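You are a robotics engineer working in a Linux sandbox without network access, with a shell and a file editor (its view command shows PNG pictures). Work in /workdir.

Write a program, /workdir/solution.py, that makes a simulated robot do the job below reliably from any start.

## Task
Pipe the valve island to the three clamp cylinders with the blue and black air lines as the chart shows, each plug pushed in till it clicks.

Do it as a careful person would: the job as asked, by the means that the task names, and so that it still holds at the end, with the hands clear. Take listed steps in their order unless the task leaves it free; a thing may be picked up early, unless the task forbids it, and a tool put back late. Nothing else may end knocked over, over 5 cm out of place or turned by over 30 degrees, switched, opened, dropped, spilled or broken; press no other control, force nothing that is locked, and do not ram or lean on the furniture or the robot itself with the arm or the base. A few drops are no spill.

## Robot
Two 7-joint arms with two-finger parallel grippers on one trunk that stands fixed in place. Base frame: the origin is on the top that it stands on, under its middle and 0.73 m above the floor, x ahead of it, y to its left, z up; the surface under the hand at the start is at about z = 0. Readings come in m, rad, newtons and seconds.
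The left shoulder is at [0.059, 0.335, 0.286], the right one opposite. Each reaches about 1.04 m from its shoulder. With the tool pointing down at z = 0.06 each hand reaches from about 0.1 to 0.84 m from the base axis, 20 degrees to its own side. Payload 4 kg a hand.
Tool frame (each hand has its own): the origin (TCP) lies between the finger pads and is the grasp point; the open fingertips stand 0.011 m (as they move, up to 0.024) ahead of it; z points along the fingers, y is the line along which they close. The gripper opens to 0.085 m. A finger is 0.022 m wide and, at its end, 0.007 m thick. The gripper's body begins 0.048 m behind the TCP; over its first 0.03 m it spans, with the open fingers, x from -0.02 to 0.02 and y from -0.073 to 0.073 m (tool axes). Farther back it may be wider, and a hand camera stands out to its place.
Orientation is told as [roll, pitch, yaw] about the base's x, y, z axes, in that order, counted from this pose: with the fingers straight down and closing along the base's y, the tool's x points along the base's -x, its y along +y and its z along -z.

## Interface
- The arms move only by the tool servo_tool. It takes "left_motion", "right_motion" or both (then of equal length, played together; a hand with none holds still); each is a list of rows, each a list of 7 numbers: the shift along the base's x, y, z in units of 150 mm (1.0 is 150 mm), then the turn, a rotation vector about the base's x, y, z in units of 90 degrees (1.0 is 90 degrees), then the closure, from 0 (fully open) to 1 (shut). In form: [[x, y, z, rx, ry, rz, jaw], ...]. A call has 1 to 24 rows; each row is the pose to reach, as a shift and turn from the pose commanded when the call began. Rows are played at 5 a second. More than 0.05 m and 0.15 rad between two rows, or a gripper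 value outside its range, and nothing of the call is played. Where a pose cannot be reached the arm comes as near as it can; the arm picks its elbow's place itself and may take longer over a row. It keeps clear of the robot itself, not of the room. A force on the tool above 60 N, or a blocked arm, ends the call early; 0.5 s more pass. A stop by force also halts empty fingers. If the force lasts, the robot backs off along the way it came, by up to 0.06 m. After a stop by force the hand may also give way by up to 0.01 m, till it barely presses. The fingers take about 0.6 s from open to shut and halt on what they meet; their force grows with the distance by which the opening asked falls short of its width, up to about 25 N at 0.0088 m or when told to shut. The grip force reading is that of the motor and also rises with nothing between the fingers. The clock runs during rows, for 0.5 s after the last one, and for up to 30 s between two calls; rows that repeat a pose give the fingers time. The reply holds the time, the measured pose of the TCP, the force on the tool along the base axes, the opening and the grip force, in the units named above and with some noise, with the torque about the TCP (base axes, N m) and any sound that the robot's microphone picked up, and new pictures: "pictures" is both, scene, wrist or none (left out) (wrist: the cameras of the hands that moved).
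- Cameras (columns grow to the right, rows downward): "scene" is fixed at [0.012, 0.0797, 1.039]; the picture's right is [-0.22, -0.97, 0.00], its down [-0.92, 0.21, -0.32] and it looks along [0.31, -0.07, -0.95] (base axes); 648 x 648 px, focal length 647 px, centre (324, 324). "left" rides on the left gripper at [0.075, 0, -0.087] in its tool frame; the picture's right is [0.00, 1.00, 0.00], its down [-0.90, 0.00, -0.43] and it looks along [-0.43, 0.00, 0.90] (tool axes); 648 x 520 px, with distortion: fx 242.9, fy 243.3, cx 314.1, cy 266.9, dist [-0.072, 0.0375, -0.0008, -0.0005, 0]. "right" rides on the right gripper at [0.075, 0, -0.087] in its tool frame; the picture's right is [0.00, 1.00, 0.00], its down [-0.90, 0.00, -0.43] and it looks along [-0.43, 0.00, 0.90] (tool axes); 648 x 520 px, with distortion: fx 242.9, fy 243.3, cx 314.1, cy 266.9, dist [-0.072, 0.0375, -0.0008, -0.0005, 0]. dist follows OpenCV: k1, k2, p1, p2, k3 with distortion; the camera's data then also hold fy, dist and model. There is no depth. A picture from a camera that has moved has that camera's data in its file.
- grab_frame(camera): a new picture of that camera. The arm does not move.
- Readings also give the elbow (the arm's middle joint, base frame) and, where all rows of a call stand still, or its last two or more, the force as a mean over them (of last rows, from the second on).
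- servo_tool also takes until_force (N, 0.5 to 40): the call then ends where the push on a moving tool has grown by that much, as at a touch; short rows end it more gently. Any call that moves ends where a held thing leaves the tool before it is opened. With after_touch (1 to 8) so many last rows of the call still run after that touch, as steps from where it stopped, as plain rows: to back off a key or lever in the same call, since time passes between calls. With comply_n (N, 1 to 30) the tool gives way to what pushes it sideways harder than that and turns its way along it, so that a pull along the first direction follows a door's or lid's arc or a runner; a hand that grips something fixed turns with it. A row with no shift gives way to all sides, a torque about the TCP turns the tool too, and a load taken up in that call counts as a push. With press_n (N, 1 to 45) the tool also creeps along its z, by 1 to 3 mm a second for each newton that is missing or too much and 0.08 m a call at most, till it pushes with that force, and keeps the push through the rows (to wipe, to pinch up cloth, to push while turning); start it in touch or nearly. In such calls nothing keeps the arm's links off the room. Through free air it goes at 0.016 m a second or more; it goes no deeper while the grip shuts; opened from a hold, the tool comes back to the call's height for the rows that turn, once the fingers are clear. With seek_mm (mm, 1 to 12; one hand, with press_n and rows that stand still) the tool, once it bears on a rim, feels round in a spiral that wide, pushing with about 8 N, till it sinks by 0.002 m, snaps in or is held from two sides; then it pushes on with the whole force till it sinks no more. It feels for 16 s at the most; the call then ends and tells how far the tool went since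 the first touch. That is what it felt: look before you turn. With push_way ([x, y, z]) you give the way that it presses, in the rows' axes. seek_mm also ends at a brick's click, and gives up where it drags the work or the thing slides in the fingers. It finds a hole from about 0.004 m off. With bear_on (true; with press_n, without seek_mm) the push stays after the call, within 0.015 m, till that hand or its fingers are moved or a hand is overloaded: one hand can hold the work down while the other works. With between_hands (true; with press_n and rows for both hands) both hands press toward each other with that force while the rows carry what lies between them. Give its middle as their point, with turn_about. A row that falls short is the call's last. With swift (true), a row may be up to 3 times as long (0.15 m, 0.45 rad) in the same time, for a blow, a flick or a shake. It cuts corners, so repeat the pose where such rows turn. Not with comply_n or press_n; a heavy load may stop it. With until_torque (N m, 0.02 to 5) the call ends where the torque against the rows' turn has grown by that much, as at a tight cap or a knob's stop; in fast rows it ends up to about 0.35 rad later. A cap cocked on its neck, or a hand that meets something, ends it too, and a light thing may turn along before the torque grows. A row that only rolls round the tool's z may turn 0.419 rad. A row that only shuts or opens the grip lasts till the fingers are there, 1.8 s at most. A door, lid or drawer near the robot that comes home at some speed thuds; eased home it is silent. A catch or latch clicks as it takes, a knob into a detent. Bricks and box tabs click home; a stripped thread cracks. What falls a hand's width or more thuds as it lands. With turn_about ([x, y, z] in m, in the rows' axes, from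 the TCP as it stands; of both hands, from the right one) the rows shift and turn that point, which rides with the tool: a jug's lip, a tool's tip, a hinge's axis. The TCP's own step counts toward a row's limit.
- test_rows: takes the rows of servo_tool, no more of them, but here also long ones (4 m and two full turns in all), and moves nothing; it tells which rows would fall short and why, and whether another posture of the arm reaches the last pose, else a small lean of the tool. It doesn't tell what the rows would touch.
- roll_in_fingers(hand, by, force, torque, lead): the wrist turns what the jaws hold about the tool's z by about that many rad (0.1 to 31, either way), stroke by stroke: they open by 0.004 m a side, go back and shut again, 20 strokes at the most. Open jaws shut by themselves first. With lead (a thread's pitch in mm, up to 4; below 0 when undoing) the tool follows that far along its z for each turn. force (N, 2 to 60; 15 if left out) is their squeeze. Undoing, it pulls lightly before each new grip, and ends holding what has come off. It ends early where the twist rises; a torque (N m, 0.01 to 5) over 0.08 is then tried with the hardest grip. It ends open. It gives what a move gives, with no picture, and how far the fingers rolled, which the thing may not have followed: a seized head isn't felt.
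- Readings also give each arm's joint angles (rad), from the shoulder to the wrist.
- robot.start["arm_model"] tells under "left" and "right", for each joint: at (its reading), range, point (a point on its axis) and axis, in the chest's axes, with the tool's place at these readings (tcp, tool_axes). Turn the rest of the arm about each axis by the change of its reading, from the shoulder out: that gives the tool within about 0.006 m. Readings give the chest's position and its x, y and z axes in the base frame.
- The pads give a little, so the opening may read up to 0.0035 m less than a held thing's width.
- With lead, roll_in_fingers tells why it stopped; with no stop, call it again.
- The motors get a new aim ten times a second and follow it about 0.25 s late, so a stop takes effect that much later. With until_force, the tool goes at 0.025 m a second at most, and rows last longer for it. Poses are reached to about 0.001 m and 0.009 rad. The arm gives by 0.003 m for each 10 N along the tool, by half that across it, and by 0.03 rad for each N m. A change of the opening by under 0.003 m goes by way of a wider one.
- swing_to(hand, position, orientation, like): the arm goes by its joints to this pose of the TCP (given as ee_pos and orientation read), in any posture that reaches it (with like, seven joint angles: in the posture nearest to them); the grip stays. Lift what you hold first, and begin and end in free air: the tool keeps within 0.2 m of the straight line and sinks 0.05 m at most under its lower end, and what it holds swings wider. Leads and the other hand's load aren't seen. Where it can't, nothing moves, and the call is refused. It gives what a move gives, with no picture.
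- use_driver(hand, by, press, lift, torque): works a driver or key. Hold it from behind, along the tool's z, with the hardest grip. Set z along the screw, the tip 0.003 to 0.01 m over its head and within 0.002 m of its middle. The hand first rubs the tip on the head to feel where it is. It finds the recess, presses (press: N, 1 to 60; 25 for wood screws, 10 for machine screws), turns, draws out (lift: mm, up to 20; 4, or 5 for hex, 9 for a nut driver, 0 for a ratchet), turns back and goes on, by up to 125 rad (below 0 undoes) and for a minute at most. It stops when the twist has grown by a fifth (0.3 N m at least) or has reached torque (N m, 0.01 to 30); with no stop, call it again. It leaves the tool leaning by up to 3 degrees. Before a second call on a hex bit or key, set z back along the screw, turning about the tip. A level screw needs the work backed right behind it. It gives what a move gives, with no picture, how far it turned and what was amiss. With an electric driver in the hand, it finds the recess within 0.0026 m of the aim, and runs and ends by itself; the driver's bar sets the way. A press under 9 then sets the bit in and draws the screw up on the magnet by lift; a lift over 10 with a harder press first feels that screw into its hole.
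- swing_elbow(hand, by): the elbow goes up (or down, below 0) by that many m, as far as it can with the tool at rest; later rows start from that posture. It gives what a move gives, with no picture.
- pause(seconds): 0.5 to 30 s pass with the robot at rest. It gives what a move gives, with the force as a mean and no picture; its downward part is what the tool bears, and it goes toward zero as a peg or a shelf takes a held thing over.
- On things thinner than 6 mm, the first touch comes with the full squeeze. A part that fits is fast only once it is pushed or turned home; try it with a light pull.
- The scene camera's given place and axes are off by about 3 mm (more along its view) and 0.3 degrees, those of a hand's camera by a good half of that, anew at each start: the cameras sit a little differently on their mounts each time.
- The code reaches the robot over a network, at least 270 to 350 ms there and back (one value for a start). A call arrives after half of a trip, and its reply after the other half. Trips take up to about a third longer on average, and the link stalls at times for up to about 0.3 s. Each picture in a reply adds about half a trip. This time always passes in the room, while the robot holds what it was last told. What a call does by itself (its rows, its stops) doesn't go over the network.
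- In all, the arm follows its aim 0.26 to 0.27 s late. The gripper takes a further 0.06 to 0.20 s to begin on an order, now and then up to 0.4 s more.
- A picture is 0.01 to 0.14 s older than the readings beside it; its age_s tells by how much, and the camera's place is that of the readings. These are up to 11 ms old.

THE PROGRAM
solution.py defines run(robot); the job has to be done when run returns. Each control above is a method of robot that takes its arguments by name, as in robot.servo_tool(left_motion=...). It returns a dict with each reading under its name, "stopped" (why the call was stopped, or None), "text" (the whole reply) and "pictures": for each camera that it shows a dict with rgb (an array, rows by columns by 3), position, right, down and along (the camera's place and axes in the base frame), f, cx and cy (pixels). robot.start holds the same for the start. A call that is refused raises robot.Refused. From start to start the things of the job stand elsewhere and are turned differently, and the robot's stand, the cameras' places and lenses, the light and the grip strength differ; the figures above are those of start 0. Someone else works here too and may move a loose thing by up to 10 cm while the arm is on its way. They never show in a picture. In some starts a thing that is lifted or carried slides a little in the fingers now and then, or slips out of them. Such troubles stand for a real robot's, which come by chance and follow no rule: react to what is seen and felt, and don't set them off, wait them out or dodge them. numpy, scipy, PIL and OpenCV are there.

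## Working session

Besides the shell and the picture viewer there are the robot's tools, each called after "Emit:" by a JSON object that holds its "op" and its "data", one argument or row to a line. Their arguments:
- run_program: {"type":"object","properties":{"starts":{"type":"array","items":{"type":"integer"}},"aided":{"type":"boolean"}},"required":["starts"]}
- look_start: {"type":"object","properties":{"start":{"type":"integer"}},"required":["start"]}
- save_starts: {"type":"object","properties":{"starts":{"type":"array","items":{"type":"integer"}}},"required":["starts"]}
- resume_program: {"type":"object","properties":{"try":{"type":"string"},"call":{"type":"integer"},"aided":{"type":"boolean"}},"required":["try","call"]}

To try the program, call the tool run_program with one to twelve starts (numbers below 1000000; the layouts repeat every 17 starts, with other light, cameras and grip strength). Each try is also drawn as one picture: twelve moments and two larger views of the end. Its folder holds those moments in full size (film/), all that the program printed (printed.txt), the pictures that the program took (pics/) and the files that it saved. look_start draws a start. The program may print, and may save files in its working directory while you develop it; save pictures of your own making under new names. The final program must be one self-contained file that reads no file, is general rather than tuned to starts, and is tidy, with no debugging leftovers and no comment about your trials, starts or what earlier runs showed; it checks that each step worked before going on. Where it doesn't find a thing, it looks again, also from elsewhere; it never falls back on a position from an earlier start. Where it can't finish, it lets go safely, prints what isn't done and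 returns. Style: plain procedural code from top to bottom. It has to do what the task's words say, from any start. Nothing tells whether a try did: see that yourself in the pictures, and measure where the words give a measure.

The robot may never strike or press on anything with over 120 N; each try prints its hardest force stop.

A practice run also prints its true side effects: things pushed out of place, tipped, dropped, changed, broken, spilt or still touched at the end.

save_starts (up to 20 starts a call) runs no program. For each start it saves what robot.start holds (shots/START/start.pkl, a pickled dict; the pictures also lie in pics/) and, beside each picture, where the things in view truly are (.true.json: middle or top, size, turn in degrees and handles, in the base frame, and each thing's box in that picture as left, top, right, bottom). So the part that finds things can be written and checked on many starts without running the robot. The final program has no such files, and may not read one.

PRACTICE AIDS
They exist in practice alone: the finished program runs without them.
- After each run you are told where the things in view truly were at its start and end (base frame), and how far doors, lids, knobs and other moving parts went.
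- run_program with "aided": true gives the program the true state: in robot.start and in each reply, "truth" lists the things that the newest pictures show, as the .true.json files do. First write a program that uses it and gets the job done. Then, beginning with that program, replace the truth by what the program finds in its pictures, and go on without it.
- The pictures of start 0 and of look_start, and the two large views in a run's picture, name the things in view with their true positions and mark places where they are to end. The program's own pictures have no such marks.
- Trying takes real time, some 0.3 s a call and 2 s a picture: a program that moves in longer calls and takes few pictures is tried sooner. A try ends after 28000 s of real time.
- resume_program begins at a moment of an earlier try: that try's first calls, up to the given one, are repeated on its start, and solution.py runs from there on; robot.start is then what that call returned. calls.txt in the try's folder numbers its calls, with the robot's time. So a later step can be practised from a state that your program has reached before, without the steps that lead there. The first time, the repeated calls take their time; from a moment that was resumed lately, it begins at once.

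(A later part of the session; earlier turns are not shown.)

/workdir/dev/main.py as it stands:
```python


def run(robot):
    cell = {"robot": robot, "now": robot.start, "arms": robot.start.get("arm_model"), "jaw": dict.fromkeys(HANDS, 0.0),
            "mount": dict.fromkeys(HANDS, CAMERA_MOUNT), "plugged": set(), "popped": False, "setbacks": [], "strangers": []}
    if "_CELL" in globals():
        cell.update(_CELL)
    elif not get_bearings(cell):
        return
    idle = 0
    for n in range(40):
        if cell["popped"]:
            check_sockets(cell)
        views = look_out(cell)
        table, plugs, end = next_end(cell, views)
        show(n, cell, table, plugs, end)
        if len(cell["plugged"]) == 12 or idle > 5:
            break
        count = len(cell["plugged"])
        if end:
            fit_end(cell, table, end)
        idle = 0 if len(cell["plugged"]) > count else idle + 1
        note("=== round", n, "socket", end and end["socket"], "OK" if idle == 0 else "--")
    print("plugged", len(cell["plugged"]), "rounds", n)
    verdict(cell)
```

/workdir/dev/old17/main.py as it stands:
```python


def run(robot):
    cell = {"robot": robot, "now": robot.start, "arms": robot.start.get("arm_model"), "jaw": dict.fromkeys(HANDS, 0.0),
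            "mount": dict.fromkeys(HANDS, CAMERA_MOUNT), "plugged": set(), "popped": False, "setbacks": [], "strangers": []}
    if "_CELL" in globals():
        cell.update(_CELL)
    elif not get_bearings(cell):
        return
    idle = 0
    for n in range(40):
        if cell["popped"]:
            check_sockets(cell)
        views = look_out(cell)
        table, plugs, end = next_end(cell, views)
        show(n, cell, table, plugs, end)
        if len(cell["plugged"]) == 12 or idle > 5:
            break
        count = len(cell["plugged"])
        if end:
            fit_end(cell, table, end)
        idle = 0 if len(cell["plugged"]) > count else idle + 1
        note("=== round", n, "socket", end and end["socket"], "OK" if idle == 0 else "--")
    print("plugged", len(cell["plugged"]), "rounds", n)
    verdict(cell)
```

View /workdir/v/a.png

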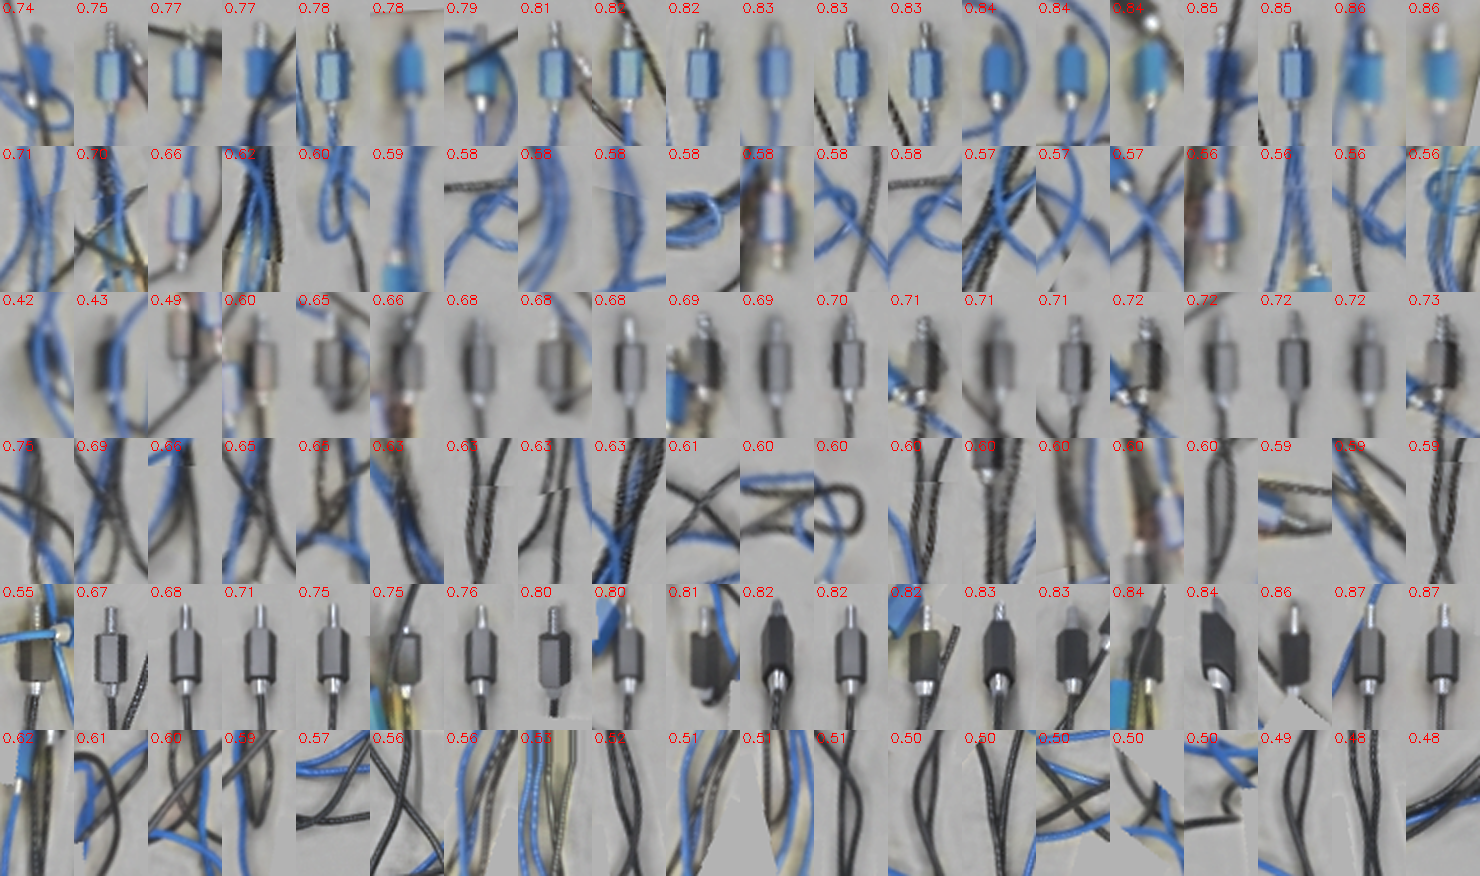

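```bash
cd /workdir && wc -l dev/p*.py dev/main.py dev/debug.py && cat dev/p1_core.py dev/p2_table.py
```

```text
  133 dev/p1_core.py
  150 dev/p2_table.py
   98 dev/p3_unit.py
  140 dev/p4_arms.py
  174 dev/p5_pick.py
  150 dev/p6_plug.py
  119 dev/p7_plan.py
   25 dev/main.py
   55 dev/debug.py
 1044 total
import itertools

import cv2
import numpy as np
from scipy.spatial.transform import Rotation

HANDS = ("left", "right")
SIDE = {"left": 1.0, "right": -1.0}
DOWN = np.diag([-1.0, 1.0, -1.0])
UP = np.array([0.0, 0.0, 1.0])
OPEN, PLUG_OPENING, HOVER = 0.085, 0.024, 0.055
CAMERA_MOUNT = np.array([0.075, 0.0, -0.0875])
SHOULDER, WRIST = np.array([0.06, 0.335, 0.286]), 0.31

# A plug: hex body, a stem in front and a ferrule behind. Its place is the middle of the body.
BODY_HALF, BODY_RADIUS, BODY_FLAT = 0.0125, 0.008, 0.007
STEM_END, FERRULE_END = 0.0255, 0.0195
GRIP_BACK = 0.0035  # gripped this far behind its middle, it clicks before the fingers meet the socket
PLAIN_FIT = 0.3
TOW_COST = 0.8
LINE_LENGTH, TRACE_STEP = 0.495, 0.005
COLOURS = ("blue", "black")

# The unit, measured from the mouths of its sockets (x) and the middle of cylinder B (y).
SOCKET_Z, RING_RADIUS = 0.042, 0.0063
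CAP_Z, CAP_BACK = 0.099, 0.019
CHART_FOOT, CHART_LEAN = 0.026, np.radians(30)
SOCKET_Y = {str(n + 1): 0.378 - 0.037 * n for n in range(6)}
SOCKET_Y.update({f"{name} {port}": y + dy for name, y in zip("ABC", (0.087, 0.0, -0.087))
                 for port, dy in (("OUT", 0.0185), ("IN", -0.0185))})
UNIT_ENDS = (-0.137, 0.426)
BEFORE, ABOVE = np.array([-0.021, 0, 0]), np.array([-0.033, 0, 0.05])  # the way to a socket, from the seated plug

RANDOM = np.random.default_rng(0)


# ---------------------------------------------------------------- geometry

def heading(yaw):
    return np.stack([np.cos(yaw), np.sin(yaw)], axis=-1)


def wrap(angle):
    return (angle + np.pi) % (2 * np.pi) - np.pi


def tool_axes(yaw=0.0, tilt=0.0, lean=0.0):
    """Fingers down, the camera on the side opposite to yaw. The wrist tilts to the camera's side and leans to its right."""
    return Rotation.from_euler("yxz", [-tilt, lean, yaw]).as_matrix() @ DOWN


def tool_pose(reply, hand):
    return np.array(reply[hand + "_ee_pos"]), Rotation.from_euler("xyz", reply[hand + "_orientation"]).as_matrix() @ DOWN


def refine(score, start, spread, rounds=9):
    """Maximises score, which rates many parameter rows at once, with a shrinking cloud of samples."""
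    best, spread = np.array(start, float), np.array(spread, float)
    for _ in range(rounds):
        cloud = best + spread * RANDOM.uniform(-1, 1, (240, len(best)))
        cloud[0] = best
        best = cloud[np.argsort(score(cloud))[-4:]].mean(axis=0)
        spread = spread * 0.62
    return best, float(score(best[None])[0])


def project(view, points):
    local = (np.asarray(points) - view["position"]) @ view["axes"].T
    depth = np.maximum(local[..., 2], 1e-3)
    x, y = local[..., 0] / depth, local[..., 1] / depth
    k1, k2, p1, p2, k3 = view["dist"]
    r2 = x * x + y * y
    gain = 1 + r2 * (k1 + r2 * (k2 + r2 * k3))
    u = x * gain + 2 * p1 * x * y + p2 * (r2 + 2 * x * x)
    v = y * gain + p1 * (r2 + 2 * y * y) + 2 * p2 * x * y
    return np.stack([view["cx"] + view["f"] * u, view["cy"] + view["fy"] * v], axis=-1)


def sample(image, pixels):
    """Bilinear samples of image at an array (n, m, 2) of (column, row)."""
    return cv2.remap(image, pixels.astype(np.float32), None, cv2.INTER_LINEAR, borderMode=cv2.BORDER_REPLICATE)


def make_view(reply, hand, mount):
    picture = reply["pictures"][hand]
    tcp, turn = tool_pose(reply, hand)
    return {"rgb": picture["rgb"].astype(np.float32), "tcp": tcp, "turn": turn, "position": tcp + turn @ mount,
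            "axes": np.array([picture["right"], picture["down"], picture["along"]]),
            "f": picture["f"], "fy": picture.get("fy", picture["f"]), "cx": picture["cx"], "cy": picture["cy"],
            "dist": picture.get("dist", np.zeros(5)), "gap": reply[hand + "_finger_gap"]}


def finger_reach(gap):
    """How far the fingertips stand ahead of the TCP at this opening."""
    return np.sqrt(0.0571 ** 2 - (gap / 2 - 0.0049) ** 2) - 0.0326


def in_sight(view, pixels):
    """Which pixels lie inside the picture and beside the gripper."""
    half, tip = view["gap"] / 2, finger_reach(view["gap"])
    marks = np.array([[0.012, half, tip], [-0.011, half - 0.002, tip], [-0.011, half, tip - 0.035], [0, 0, tip]])
    near, far, root, middle = project(view, view["tcp"] + marks @ view["turn"].T)
    column, row = pixels[..., 0], pixels[..., 1]
    between = (np.abs(column - middle[0]) < far[0] - middle[0]) & (row < root[1])
    return (column > 1) & (column < view["rgb"].shape[1] - 2) & (row > 1) & ((row < near[1] - 2) | between)


def edge_points(edges, count=8, offset=0.0005):
    """Points just inside and just outside straight edges, each given as (from, to, outward)."""
    start, end, outward = np.array(edges, float).transpose(1, 0, 2)[:, :, None]
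    on = start + (end - start) * np.linspace(0, 1, count)[:, None]
    return (on - offset * outward).reshape(-1, 3), (on + offset * outward).reshape(-1, 3)


def fit_mount(views):
    """The camera's place on the hand, from the outline of the open fingertips in some of its pictures."""
    view = views[-1]
    bright = np.log(cv2.GaussianBlur(np.max([v["rgb"].mean(axis=2) for v in views], axis=0), (0, 0), 0.8) + 20)
    half, edges = view["gap"] / 2, []
    for s in (-1, 1):
        edges += [([0.0085, s * (half + 0.001), 0.011], [0.0085, s * (half + 0.006), 0.011], [0.6, 0, 0.8]),
                  ([0.0085, s * (half + 0.001), 0.011], [0.0085, s * (half + 0.006), 0.011], [0.6, 0, 0.8]),
                  ([0.006, s * half, 0.011], [-0.006, s * half, 0.011], [0, -s, 0]),
                  ([-0.0107, s * half, 0.005], [-0.0107, s * half, -0.018], [0, -s, 0])]
    inside, outside = edge_points(edges)

    def score(mounts):
        seen = [sample(bright, project(view, view["position"] + (points - mounts[:, None]) @ view["turn"].T))
                for points in (inside, outside)]
        return np.tanh(3 * (seen[1] - seen[0])).mean(axis=1) + 2 * (seen[1] - seen[0]).mean(axis=1)

    tries = [refine(score, CAMERA_MOUNT, [0.005, 0.005, 0.006], 11) for _ in range(4)]
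    return max(tries, key=lambda t: t[1])[0]


# ---------------------------------------------------------------- the table from above

def top_view(views, xs, ys, height):
    """The views redrawn on a level plane at 1 mm a cell: rows run along x, columns along y.

    Each layer holds the colours, the cells in sight, and how much farther they are than from the nearest camera."""
    x, y = np.meshgrid(np.arange(xs[0], xs[1], 0.001), np.arange(ys[0], ys[1], 0.001), indexing="ij")
    points = np.stack([x, y, np.full_like(x, height)], axis=-1)
    layers = []
    for view in views:
        pixels = project(view, points)
        seen = in_sight(view, pixels)
        layers.append((sample(view["rgb"], pixels), seen, np.linalg.norm(points - view["position"], axis=-1) + ~seen))
    nearest = np.min([distance for _, _, distance in layers], axis=0)
    return x, y, [(rgb, seen, distance - nearest) for rgb, seen, distance in layers]


def off_table(cell, x, y):
    """Where the unit, the wall, the arms' feet and the post stand."""
    across = y - cell["unit"][1]
    unit = (x > cell["unit"][0]) & (across > UNIT_ENDS[0] - 0.004) & (across < UNIT_ENDS[1] + 0.004)
    feet = np.hypot(x - SHOULDER[0], np.abs(y) - SHOULDER[1]) < 0.056
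    return unit | feet | (y > cell["wall"] - 0.012) | ((x < 0.105) & (np.abs(y) < 0.06))


def disc(width):
    return cv2.getStructuringElement(cv2.MORPH_ELLIPSE, (width, width))


def rate_cells(rgb, seen):
    """How dark, blue and black each cell is against the table around it, and how like a tube of each colour."""
    filled = cv2.blur(rgb * seen[..., None], (91, 91)) / (cv2.blur(seen.astype(np.float32), (91, 91))[..., None] + 1e-4)
    rgb = np.where(seen[..., None], rgb, filled).clip(0, 255)
    closed = cv2.morphologyEx(cv2.GaussianBlur(rgb, (0, 0), 1.5), cv2.MORPH_CLOSE, np.ones((21, 21), np.uint8))
    ratio = rgb / (np.maximum(cv2.blur(closed, (7, 7)), cv2.medianBlur(rgb.astype(np.uint8), 51)) + 1)
    dark = seen * (1 - ratio[..., 0]).clip(0, 1)
    tint = 1.5 * (ratio[..., 2] - ratio[..., 0]).clip(0, 1)
    maps = {"dark": dark, "blue": np.minimum(dark, tint), "black": (dark - tint).clip(0, 1)}
    thin = dark - 0.7 * cv2.morphologyEx(dark, cv2.MORPH_OPEN, disc(15))
    for colour in COLOURS:
        maps[colour + " tube"] = cv2.GaussianBlur((np.minimum(maps[colour], thin) / 0.35).clip(0, 1), (0, 0), 0.8)
    return maps


def map_table(cell, views, xs, ys, height=BODY_FLAT):
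    """Maps of the table from the nearest view. Tubes come from both views where they meet, so that a raised one has no gap."""
    x, y, layers = top_view(views, xs, ys, height)
    table = {"origin": np.array([xs[0], ys[0]])}
    for rgb, seen, farther in layers:
        for name, values in rate_cells(rgb, seen & ~off_table(cell, x, y)).items():
            table[name] = np.maximum(table.get(name, 0), values * (farther <= (0.07 if "tube" in name else 0)))
    return table


def read_map(table, layer, points):
    """Values of a map at an array (n, m, 2) of places (x, y)."""
    return sample(table[layer], ((points - table["origin"]) / 0.001)[..., ::-1])


def patch(along, across):
    """A grid of (along, across) offsets given in mm, mirrored about the axis."""
    return np.array([(a, s * c) for s in (-1, 1) for a in along for c in across]) / 1000


def around(poses, offsets):
    """The offsets set out from each pose (x, y, yaw)."""
    ahead, left = heading(poses[:, 2:3]), heading(poses[:, 2:3] + np.pi / 2)
    return poses[:, None, :2] + ahead * offsets[:, :1] + left * offsets[:, 1:]


def fit_plug(table, colour, place):
    """The pose of a plug's body near place, and how like a plug it is. Its top may glare, so its flanks count most."""
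    parts = [(patch(range(-10, 11, 2), (5, 6.5)), 0.7, 0.3), (patch(range(-10, 11, 4), (1, 3)), 0.15, 0),
             (patch((-11.5, 11.5), (1, 3)), 0.15, 0), (patch(range(-10, 11, 2), (10,)), -0.5, 0),
             (patch((-17, 17), (6, 8)), -0.5, 0)]

    def score(poses):
        total = 0
        for offsets, weight, lopsided in parts:
            sides = np.minimum(read_map(table, colour, around(poses, offsets)), 0.55).reshape(len(poses), 2, -1).mean(axis=2)
            total = total + weight * sides.mean(axis=1) - lopsided * np.abs(sides[:, 0] - sides[:, 1])
        return total

    shifts = np.linspace(-0.006, 0.006, 5)
    first = np.stack(np.meshgrid(place[0] + shifts, place[1] + shifts, np.arange(0, np.pi, np.pi / 12)), axis=-1).reshape(-1, 3)
    return refine(score, first[np.argmax(score(first))], [0.004, 0.004, 0.3], 8)


def tail_strength(table, colour, pose):
    """How plainly a tube leaves the ferrule at the back of this pose."""
    bends, shifts = np.meshgrid(np.linspace(-14, 14, 15), np.linspace(-0.002, 0.002, 3))
    back = np.r_[np.arange(0.021, 0.026, 0.001), np.arange(0.026, 0.05, 0.003)]
    sideways = shifts.reshape(-1, 1) + bends.reshape(-1, 1) * (back - 0.012) ** 2
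    offsets = np.stack([-np.broadcast_to(back, sideways.shape), sideways], axis=-1).reshape(-1, 2)
    values = read_map(table, colour + " tube", around(pose[None], offsets)).reshape(sideways.shape)
    return float((values.mean(axis=1) - 0.006 * np.abs(bends.ravel())).max())


def find_plugs(table):
    """The plugs that lie on the table, each with its colour, place and the yaw that its stem points to.

    One with a tube at both ends is listed both ways round."""
    bodies = []
    for colour in COLOURS:
        solid = cv2.morphologyEx(cv2.blur(table[colour], (3, 3)), cv2.MORPH_CLOSE, disc(9))
        core = cv2.GaussianBlur(cv2.erode(solid, disc(11)), (0, 0), 3)
        for _ in range(40):
            row, column = np.unravel_index(np.argmax(core), core.shape)
            if core[row, column] < 0.11:
                break
            cv2.circle(core, (int(column), int(row)), 10, 0, -1)
            bodies.append((colour, *fit_plug(table, colour, table["origin"] + 0.001 * np.array([row, column]))))
    plugs = []
    for colour, pose, fit in sorted(bodies, key=lambda body: -body[2]):
        if fit > 0.2 and all(np.linalg.norm(pose[:2] - plug["place"]) > 0.0135 for plug in plugs):
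            tails = {yaw: tail_strength(table, colour, np.r_[pose[:2], yaw]) for yaw in (wrap(pose[2]), wrap(pose[2] + np.pi))}
            plugs += [{"colour": colour, "place": pose[:2], "yaw": yaw, "fit": fit}
                      for yaw, tail in tails.items() if tail > max(tails.values()) - 0.3]
    return plugs


def tail_of(plug):
    return plug["place"] - FERRULE_END * heading(plug["yaw"])


def trace(table, colour, start, yaw, plugs):
    """Follows a tube for a line's length by beam search.

    Gives (score, path, plug), best first: the best way to each of the plugs, and the best way that ends at none."""
    paths, yaws, scores = start[None, None], np.array([yaw]), np.zeros(1)
    turns = np.linspace(-0.48, 0.48, 9)
    ends = [(-np.inf, None, plug) for plug in plugs + [None]]
    for length in np.arange(TRACE_STEP, LINE_LENGTH + 0.07, TRACE_STEP):
        ahead = yaws[:, None] + turns
        tips = paths[:, -1:] + TRACE_STEP * heading(ahead)
        totals = (scores[:, None] + read_map(table, colour + " tube", tips) - 1 - 5 * turns ** 2).ravel()
        order = np.argsort(-totals)
        bins = np.round(np.column_stack([tips.reshape(-1, 2) / 0.002, ahead.ravel() / 0.2])) @ [1e6, 1e3, 1]
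        keep = order[np.sort(np.unique(bins[order], return_index=True)[1])[:700]]
        paths = np.concatenate([paths[keep // len(turns)], tips.reshape(-1, 1, 2)[keep]], axis=1)
        yaws, scores = ahead.ravel()[keep], totals[keep]
        for n, (best, _, plug) in enumerate(ends if length > LINE_LENGTH - 0.09 else []):
            miss = 10 if plug is None else (np.linalg.norm(paths[:, -1] - tail_of(plug), axis=1) / 0.003
                                            + 2 * wrap(yaws - plug["yaw"]) ** 2)
            ratings = scores - miss - ((length - LINE_LENGTH) / 0.02) ** 2
            if ratings.max() > best:
                ends[n] = (ratings.max(), paths[np.argmax(ratings)], plug)
    return sorted(ends, key=lambda end: -end[0])
```

```bash
cd /workdir && cat dev/p3_unit.py dev/p4_arms.py
```

```text
# ---------------------------------------------------------------- the unit, the wall and the chart

def socket_place(cell, socket):
    return np.array([cell["unit"][0], cell["unit"][1] + SOCKET_Y[socket], SOCKET_Z])


def root_of(cell, socket):
    """Where the tube leaves a plug that sits in this socket."""
    return socket_place(cell, socket) - (BODY_HALF + FERRULE_END, 0, 0)


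def fit_rings(views, unit, sockets, spread):
    """The unit's place near the given one that lays these sockets' blue rings on the pictures, and how well."""
    turns = np.linspace(0, 2 * np.pi, 16, endpoint=False)
    circle = np.column_stack([np.zeros(16), np.cos(turns), np.sin(turns)])
    middles = np.array([[0, SOCKET_Y[socket], SOCKET_Z] for socket in sockets])
    rings = [(middles[:, None] + radius * circle).reshape(-1, 3) for radius in (RING_RADIUS, 0.003, 0.0105)]
    blues = [cv2.GaussianBlur((v["rgb"][..., 2] - v["rgb"][..., 0]) / (v["rgb"].mean(axis=2) + 30), (0, 0), 0.8) for v in views]

    def score(units):
        shifts = np.pad(units, ((0, 0), (0, 1)))[:, None]
        total = 0
        for view, blue in zip(views, blues):
            on, within, beyond = [sample(blue, project(view, shifts + ring)) for ring in rings]
            total = total + np.tanh(2 * (on - (within + beyond) / 2)).mean(axis=1)
        return total / len(views)

    return refine(score, unit, [spread, spread])


def find_unit(views):
    """The unit's place, from the cylinders' yellow caps and the sockets' rings; None if they don't show."""
    x, y, layers = top_view(views, (0.25, 0.75), (-0.65, 0.45), CAP_Z)
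    caps = np.zeros((75, 281), np.float32)
    for middle in (53, 140, 227):
        caps[20:55, middle - 32:middle + 33] = 1
    yellow = np.max([seen * ((np.minimum(rgb[..., 0], 1.2 * rgb[..., 1]) - 1.3 * rgb[..., 2]) / 60).clip(0, 1)
                     for rgb, seen, _ in layers], axis=0)
    match = cv2.matchTemplate(yellow, caps - caps.mean(), cv2.TM_CCORR) / (caps.var() * caps.size)
    row, column = np.unravel_index(np.argmax(match), match.shape)
    if match[row, column] < 0.25:
        return None
    rated = []
    for slipped in np.clip([column - 87, column, column + 87], 0, match.shape[1] - 1):
        unit, fit = fit_rings(views, [x[row + 20, 0] - CAP_BACK, y[0, slipped + 140]], list(SOCKET_Y), 0.012)
        rated.append((fit + 0.08 * match[row, slipped], unit))
    note("unit fits", [round(float(f[0]), 3) for f in rated])
    return max(rated, key=lambda found: found[0])[1]


def find_wall(view):
    """Where the table ends on the left: at the foot of a wall, or where this view ends."""
    x, y, [(rgb, seen, _)] = top_view([view], (view["tcp"][0] - 0.25, view["tcp"][0]), (view["tcp"][1], 0.9), 0.0)
    light = cv2.blur(np.log(rgb.mean(axis=2) + 10), (5, 9))
    both = seen[:, :-14] & seen[:, 14:]
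    drop = np.quantile((light[:, :-14] - light[:, 14:]) * both, 0.4, axis=0)
    return y[0, 7 + np.argmax(drop)] if drop.max() > 0.08 else y[0, np.sum(both.mean(axis=0) > 0.7)]


def letter_shapes():
    """A, B and C as the chart prints them, at 1 mm a cell."""
    strokes = {"A": [[(2, 23), (12, 3), (22, 23)], [(6, 17), (18, 17)]],
               "B": [[(5, 3), (5, 22), (16, 22), (20, 18), (16, 12), (5, 12)], [(5, 3), (15, 3), (19, 7), (15, 12)]],
               "C": [[(20, 7), (13, 3), (6, 6), (4, 12), (6, 19), (13, 22), (20, 18)]]}
    shapes = {}
    for letter, lines in strokes.items():
        shape = cv2.polylines(np.zeros((26, 25), np.float32), [np.array(line) for line in lines], False, 1, 3)
        shapes[letter] = cv2.GaussianBlur(shape, (0, 0), 1.2)
    return shapes


def read_chart(cell, view):
    """The chart's rows as (valve port, colour, cylinder port); None if the reading makes no sense."""
    up, across = np.meshgrid(np.arange(0.35, 0.07, -0.001), np.arange(0.14, -0.11, -0.001), indexing="ij")
    points = np.stack([cell["unit"][0] + CHART_FOOT + up * np.sin(CHART_LEAN), cell["unit"][1] + across,
                       up * np.cos(CHART_LEAN)], axis=-1)
    rgb = sample(view["rgb"], project(view, points))
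    ink = 1 - rgb / (cv2.morphologyEx(rgb, cv2.MORPH_CLOSE, np.ones((13, 13), np.uint8)) + 1)
    middles = [round(18 + 35.4 * n) for n in range(6)]
    frames = np.zeros((214, 180), np.float32)
    for middle in middles:
        cv2.rectangle(frames, (40, middle - 14), (174, middle + 14), 1, 1)
        cv2.line(frames, (0, middle), (40, middle), 1, 4)
    match = cv2.matchTemplate(ink[..., 0].copy(), cv2.GaussianBlur(frames, (0, 0), 1.5), cv2.TM_CCOEFF)
    top, left = np.unravel_index(np.argmax(match), match.shape)
    chart = []
    for number, middle in enumerate(middles):
        row = ink[top + middle - 16:top + middle + 17, left:]
        likeness = {letter: cv2.matchTemplate(row[:, 48:81, 0].copy(), shape, cv2.TM_CCOEFF_NORMED).max()
                    for letter, shape in letter_shapes().items()}
        long_word = row[8:25, 136:166, 0].mean() > 0.4 * row[8:25, 95:125, 0].mean()
        red, _, blue = row[14:19, 5:35].mean(axis=(0, 1))
        chart.append((str(number + 1), "blue" if blue < 0.7 * red else "black",
                      max(likeness, key=likeness.get) + (" OUT" if long_word else " IN")))
    sound = len({port for _, _, port in chart}) == 6 and [colour for _, colour, _ in chart].count("blue") == 3
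    return chart if sound else None


# ---------------------------------------------------------------- room for the arms

def hand_outline(gap):
    """Points on the gripper and the wrist, and last six on the camera, in the tool frame."""
    half, tip = gap / 2, finger_reach(gap)
    profile = np.array([(0.011, half + 0.0075, tip), (0.011, half + 0.0075, tip - 0.035), (0.0135, half + 0.031, tip - 0.051),
                        (0.014, 0.064 + half / 5, -0.066), (0.04, 0.045, -0.085), (0.05, 0.05, -0.14), (0.05, 0.05, -0.3)])
    corners = np.linspace(profile[:-1], profile[1:], 4).reshape(-1, 3)
    camera = np.array([(0.102, 0.026, -0.085), (0.055, 0.026, -0.07), (0.11, 0.026, -0.11)])
    return np.vstack([corners * (x, y, 1) for x in (-1, 0, 1) for y in (-1, 1)] + [camera, camera * (1, -1, 1)])


def clearance(cell, points):
    """The least distance from each set of points to the unit, its plugs, the chart, the wall and the robot's feet."""
    x, y = cell["unit"]
    boxes = [((x, y - 0.115, 0.033), (1, y + 0.388, 0.051)),
             ((x + 0.004, y + UNIT_ENDS[0], -1), (1, y + UNIT_ENDS[1], 0.008)),
             ((x + 0.009, y - 0.126, -1), (1, y + 0.41, 0.088)),
             ((x + CAP_BACK, y - 0.121, -1), (1, y + 0.121, CAP_Z)),
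             ((-1, cell["wall"], -1), (1, 2, 2)), ((-1, -0.06, -1), (0.105, 0.06, 0.08)), ((-1, -0.06, -1), (0.07, 0.1, 2))]
    boxes += [((x + CHART_FOOT + z * np.tan(CHART_LEAN), y - 0.095, -1), (1, y + 0.34, z + 0.03))
              for z in np.arange(0.05, 0.31, 0.03)]
    boxes += [(socket_place(cell, socket) - (0.033, 0.008, 0.008), socket_place(cell, socket) + (0, 0.008, 0.008))
              for socket in cell["plugged"]]
    low, high = np.array(boxes).transpose(1, 0, 2)
    outside = np.maximum(low - points[..., None, :], points[..., None, :] - high)
    to_boxes = np.linalg.norm(outside.clip(0), axis=-1) + outside.max(axis=-1).clip(None, 0)
    to_feet = np.hypot(points[..., 0] - SHOULDER[0], np.abs(points[..., 1]) - SHOULDER[1]) - 0.055
    return np.minimum(to_boxes.min(axis=-1), to_feet).min(axis=-1)


def has_room(cell, hand, place, axes, gap, margin=0.003):
    """Whether the hand fits there and the wrist is neither too near its shoulder nor too far."""
    if not 0.254 < np.linalg.norm(place - WRIST * axes[:, 2] - SHOULDER * (1, SIDE[hand], 1)) < 0.7:
        return False
    outline = place + hand_outline(gap) @ axes.T
    return outline[-6:, 2].min() > 0.018 and clearance(cell, outline) > margin


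def arm_frames(cell, hand, angles):
    """For rows of joint angles: a point on each joint, each joint's axis, the TCP and the tool's axes."""
    model = cell["arms"][hand]
    turn, shift = np.tile(np.eye(3), (len(angles), 1, 1)), np.tile(cell["now"]["chest position"], (len(angles), 1))
    points, spins = [], []
    for angle, at, axis, point in zip(angles.T, model["at"], np.array(model["axis"]), np.array(model["point"])):
        points.append(turn @ point + shift)
        spins.append(turn @ axis)
        turn = turn @ Rotation.from_rotvec(np.outer(angle - at, axis)).as_matrix()
        shift = points[-1] - turn @ point
    return np.stack(points, axis=1), np.stack(spins, axis=1), turn @ model["tcp"] + shift, turn @ np.transpose(model["tool_axes"])


def postures(cell, hand, place, axes):
    """Joint angles that put the tool there, the most comfortable first."""
    now = np.array(cell["now"][hand + "_joint angles"])
    angles = RANDOM.uniform([-1.5, 0, -1.5, 1, -1, 0.5, -3], [1.5, 1, 1.5, 2.3, 1, 1.6, 3], (90, 7))
    angles[:10] = now + RANDOM.normal(0, 0.1, (10, 7))
    for _ in range(22):
        points, spins, tcp, turn = arm_frames(cell, hand, angles)
        miss = np.hstack([place - tcp, 0.3 * Rotation.from_matrix(axes @ turn.transpose(0, 2, 1)).as_rotvec()])
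        effect = np.concatenate([np.cross(spins, tcp[:, None] - points), 0.3 * spins], axis=2)
        step = (effect @ np.linalg.solve(effect.transpose(0, 2, 1) @ effect + 1e-4 * np.eye(6), miss[..., None]))[..., 0]
        angles = wrap(angles + step / np.maximum(1, 2 * np.abs(step).max(axis=1, keepdims=True)))
    low, high = np.transpose(cell["arms"][hand]["range"])
    margin, elbow = np.minimum(angles - low, high - angles), points[:, 3]
    usable = (np.linalg.norm(miss, axis=1) < 0.001) & (margin.min(axis=1) > 0.04) & (elbow[:, 2] > 0.45)
    usable &= (elbow[:, 1] < cell["wall"] - 0.085) & (SIDE[hand] * elbow[:, 1] > 0.03)
    cost = (8 * ((0.4 - margin).clip(0) ** 2).sum(axis=1) + 0.1 * np.abs(angles - now).sum(axis=1) - 3 * elbow[:, 2]
            + 6 * (elbow[:, 1] - cell["wall"] + 0.14).clip(0) + 3 * (0.2 - SIDE[hand] * elbow[:, 1]).clip(0))
    return [angles[n] for n in np.argsort(cost) if usable[n]]


def swing_is_clear(cell, hand, posture):
    """Whether the hand and the elbow stay clear while the joints go evenly to this posture."""
    way = np.linspace(cell["now"][hand + "_joint angles"], posture, 16)
    points, _, tcp, turn = arm_frames(cell, hand, way)
    outline = tcp[:, None] + hand_outline(cell["now"][hand + "_finger_gap"]) @ turn.transpose(0, 2, 1)
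    room, elbow = clearance(cell, outline), points[:, 3, 1]
    return (room.min() > min(0.03, room[0] - 0.002, room[-1] - 0.002) and tcp[:, 2].min() > min(tcp[[0, -1], 2]) - 0.02
            and elbow.max() < max(cell["wall"] - 0.075, elbow[0] + 0.002))


# ---------------------------------------------------------------- moves

def call(cell, control, **arguments):
    """Runs one of the robot's controls; True if it went through."""
    try:
        cell["now"] = getattr(cell["robot"], control)(**arguments)
    except cell["robot"].Refused:
        return False
    cell["popped"] |= heard(cell, "pop")
    return not cell["now"]["stopped"]


def heard(cell, sound):
    return sound in str(cell["now"].get("heard"))


def tcp_of(cell, hand):
    return tool_pose(cell["now"], hand)[0]


def slide(cell, hand, place=None, axes=None, gap=None, step=0.03, rest=0, **options):
    """Moves the tool in a straight line and the fingers to an opening; True if nothing stopped it."""
    if gap is not None:
        cell["jaw"][hand] = float(np.clip(1 - gap / OPEN, 0, 1))
    tcp, turn = tool_pose(cell["now"], hand)
    shift = np.zeros(3) if place is None else place - tcp
    spin = np.zeros(3) if axes is None else Rotation.from_matrix(axes @ turn.T).as_rotvec()
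    count = int(np.clip(np.ceil(max(np.linalg.norm(shift) / step, np.linalg.norm(spin) / 0.13)), 1, 24 - rest))
    rows = [[*map(float, np.r_[shift / 0.15, spin / (np.pi / 2)] * n / count), cell["jaw"][hand]] for n in range(1, count + 1)]
    return call(cell, "servo_tool", **{hand + "_motion": rows + rows[-1:] * rest, "pictures": "none", **options})


def swing(cell, hand, place, axes, splits=2):
    """Takes the tool to a pose in free air by the joints, in a posture of our choosing; True if it got there."""
    options = postures(cell, hand, place, axes)
    orientation = Rotation.from_matrix(axes @ DOWN).as_euler("xyz").tolist()
    for posture in [p for p in options[:10] if swing_is_clear(cell, hand, p)][:2]:
        if call(cell, "swing_to", hand=hand, position=np.array(place).tolist(), orientation=orientation, like=posture.tolist()):
            return True
    if not options or not splits:
        return False
    halfway = (np.array(cell["now"][hand + "_joint angles"]) + options[0]) / 2
    middle = (tcp_of(cell, hand) + place) / 2
    middle = np.array([np.clip(middle[0], 0.3, cell["unit"][0] - 0.1), middle[1], middle[2] + 0.02])
    ahead = -arm_frames(cell, hand, halfway[None])[3][0, :, 0]
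    return (swing(cell, hand, middle, tool_axes(np.arctan2(ahead[1], ahead[0])), splits - 1)
            and swing(cell, hand, place, axes, splits - 1))


def look(cell, hands, gap=None):
    """New views from the cameras of these hands, which stand still for it."""
    if gap is not None:
        cell["jaw"].update(dict.fromkeys(hands, 1 - gap / OPEN))
    rows = {hand + "_motion": [[0.0] * 6 + [cell["jaw"][hand]]] for hand in hands}
    call(cell, "servo_tool", pictures="wrist", **rows)
    return [make_view(cell["now"], hand, cell["mount"][hand]) for hand in hands]
```

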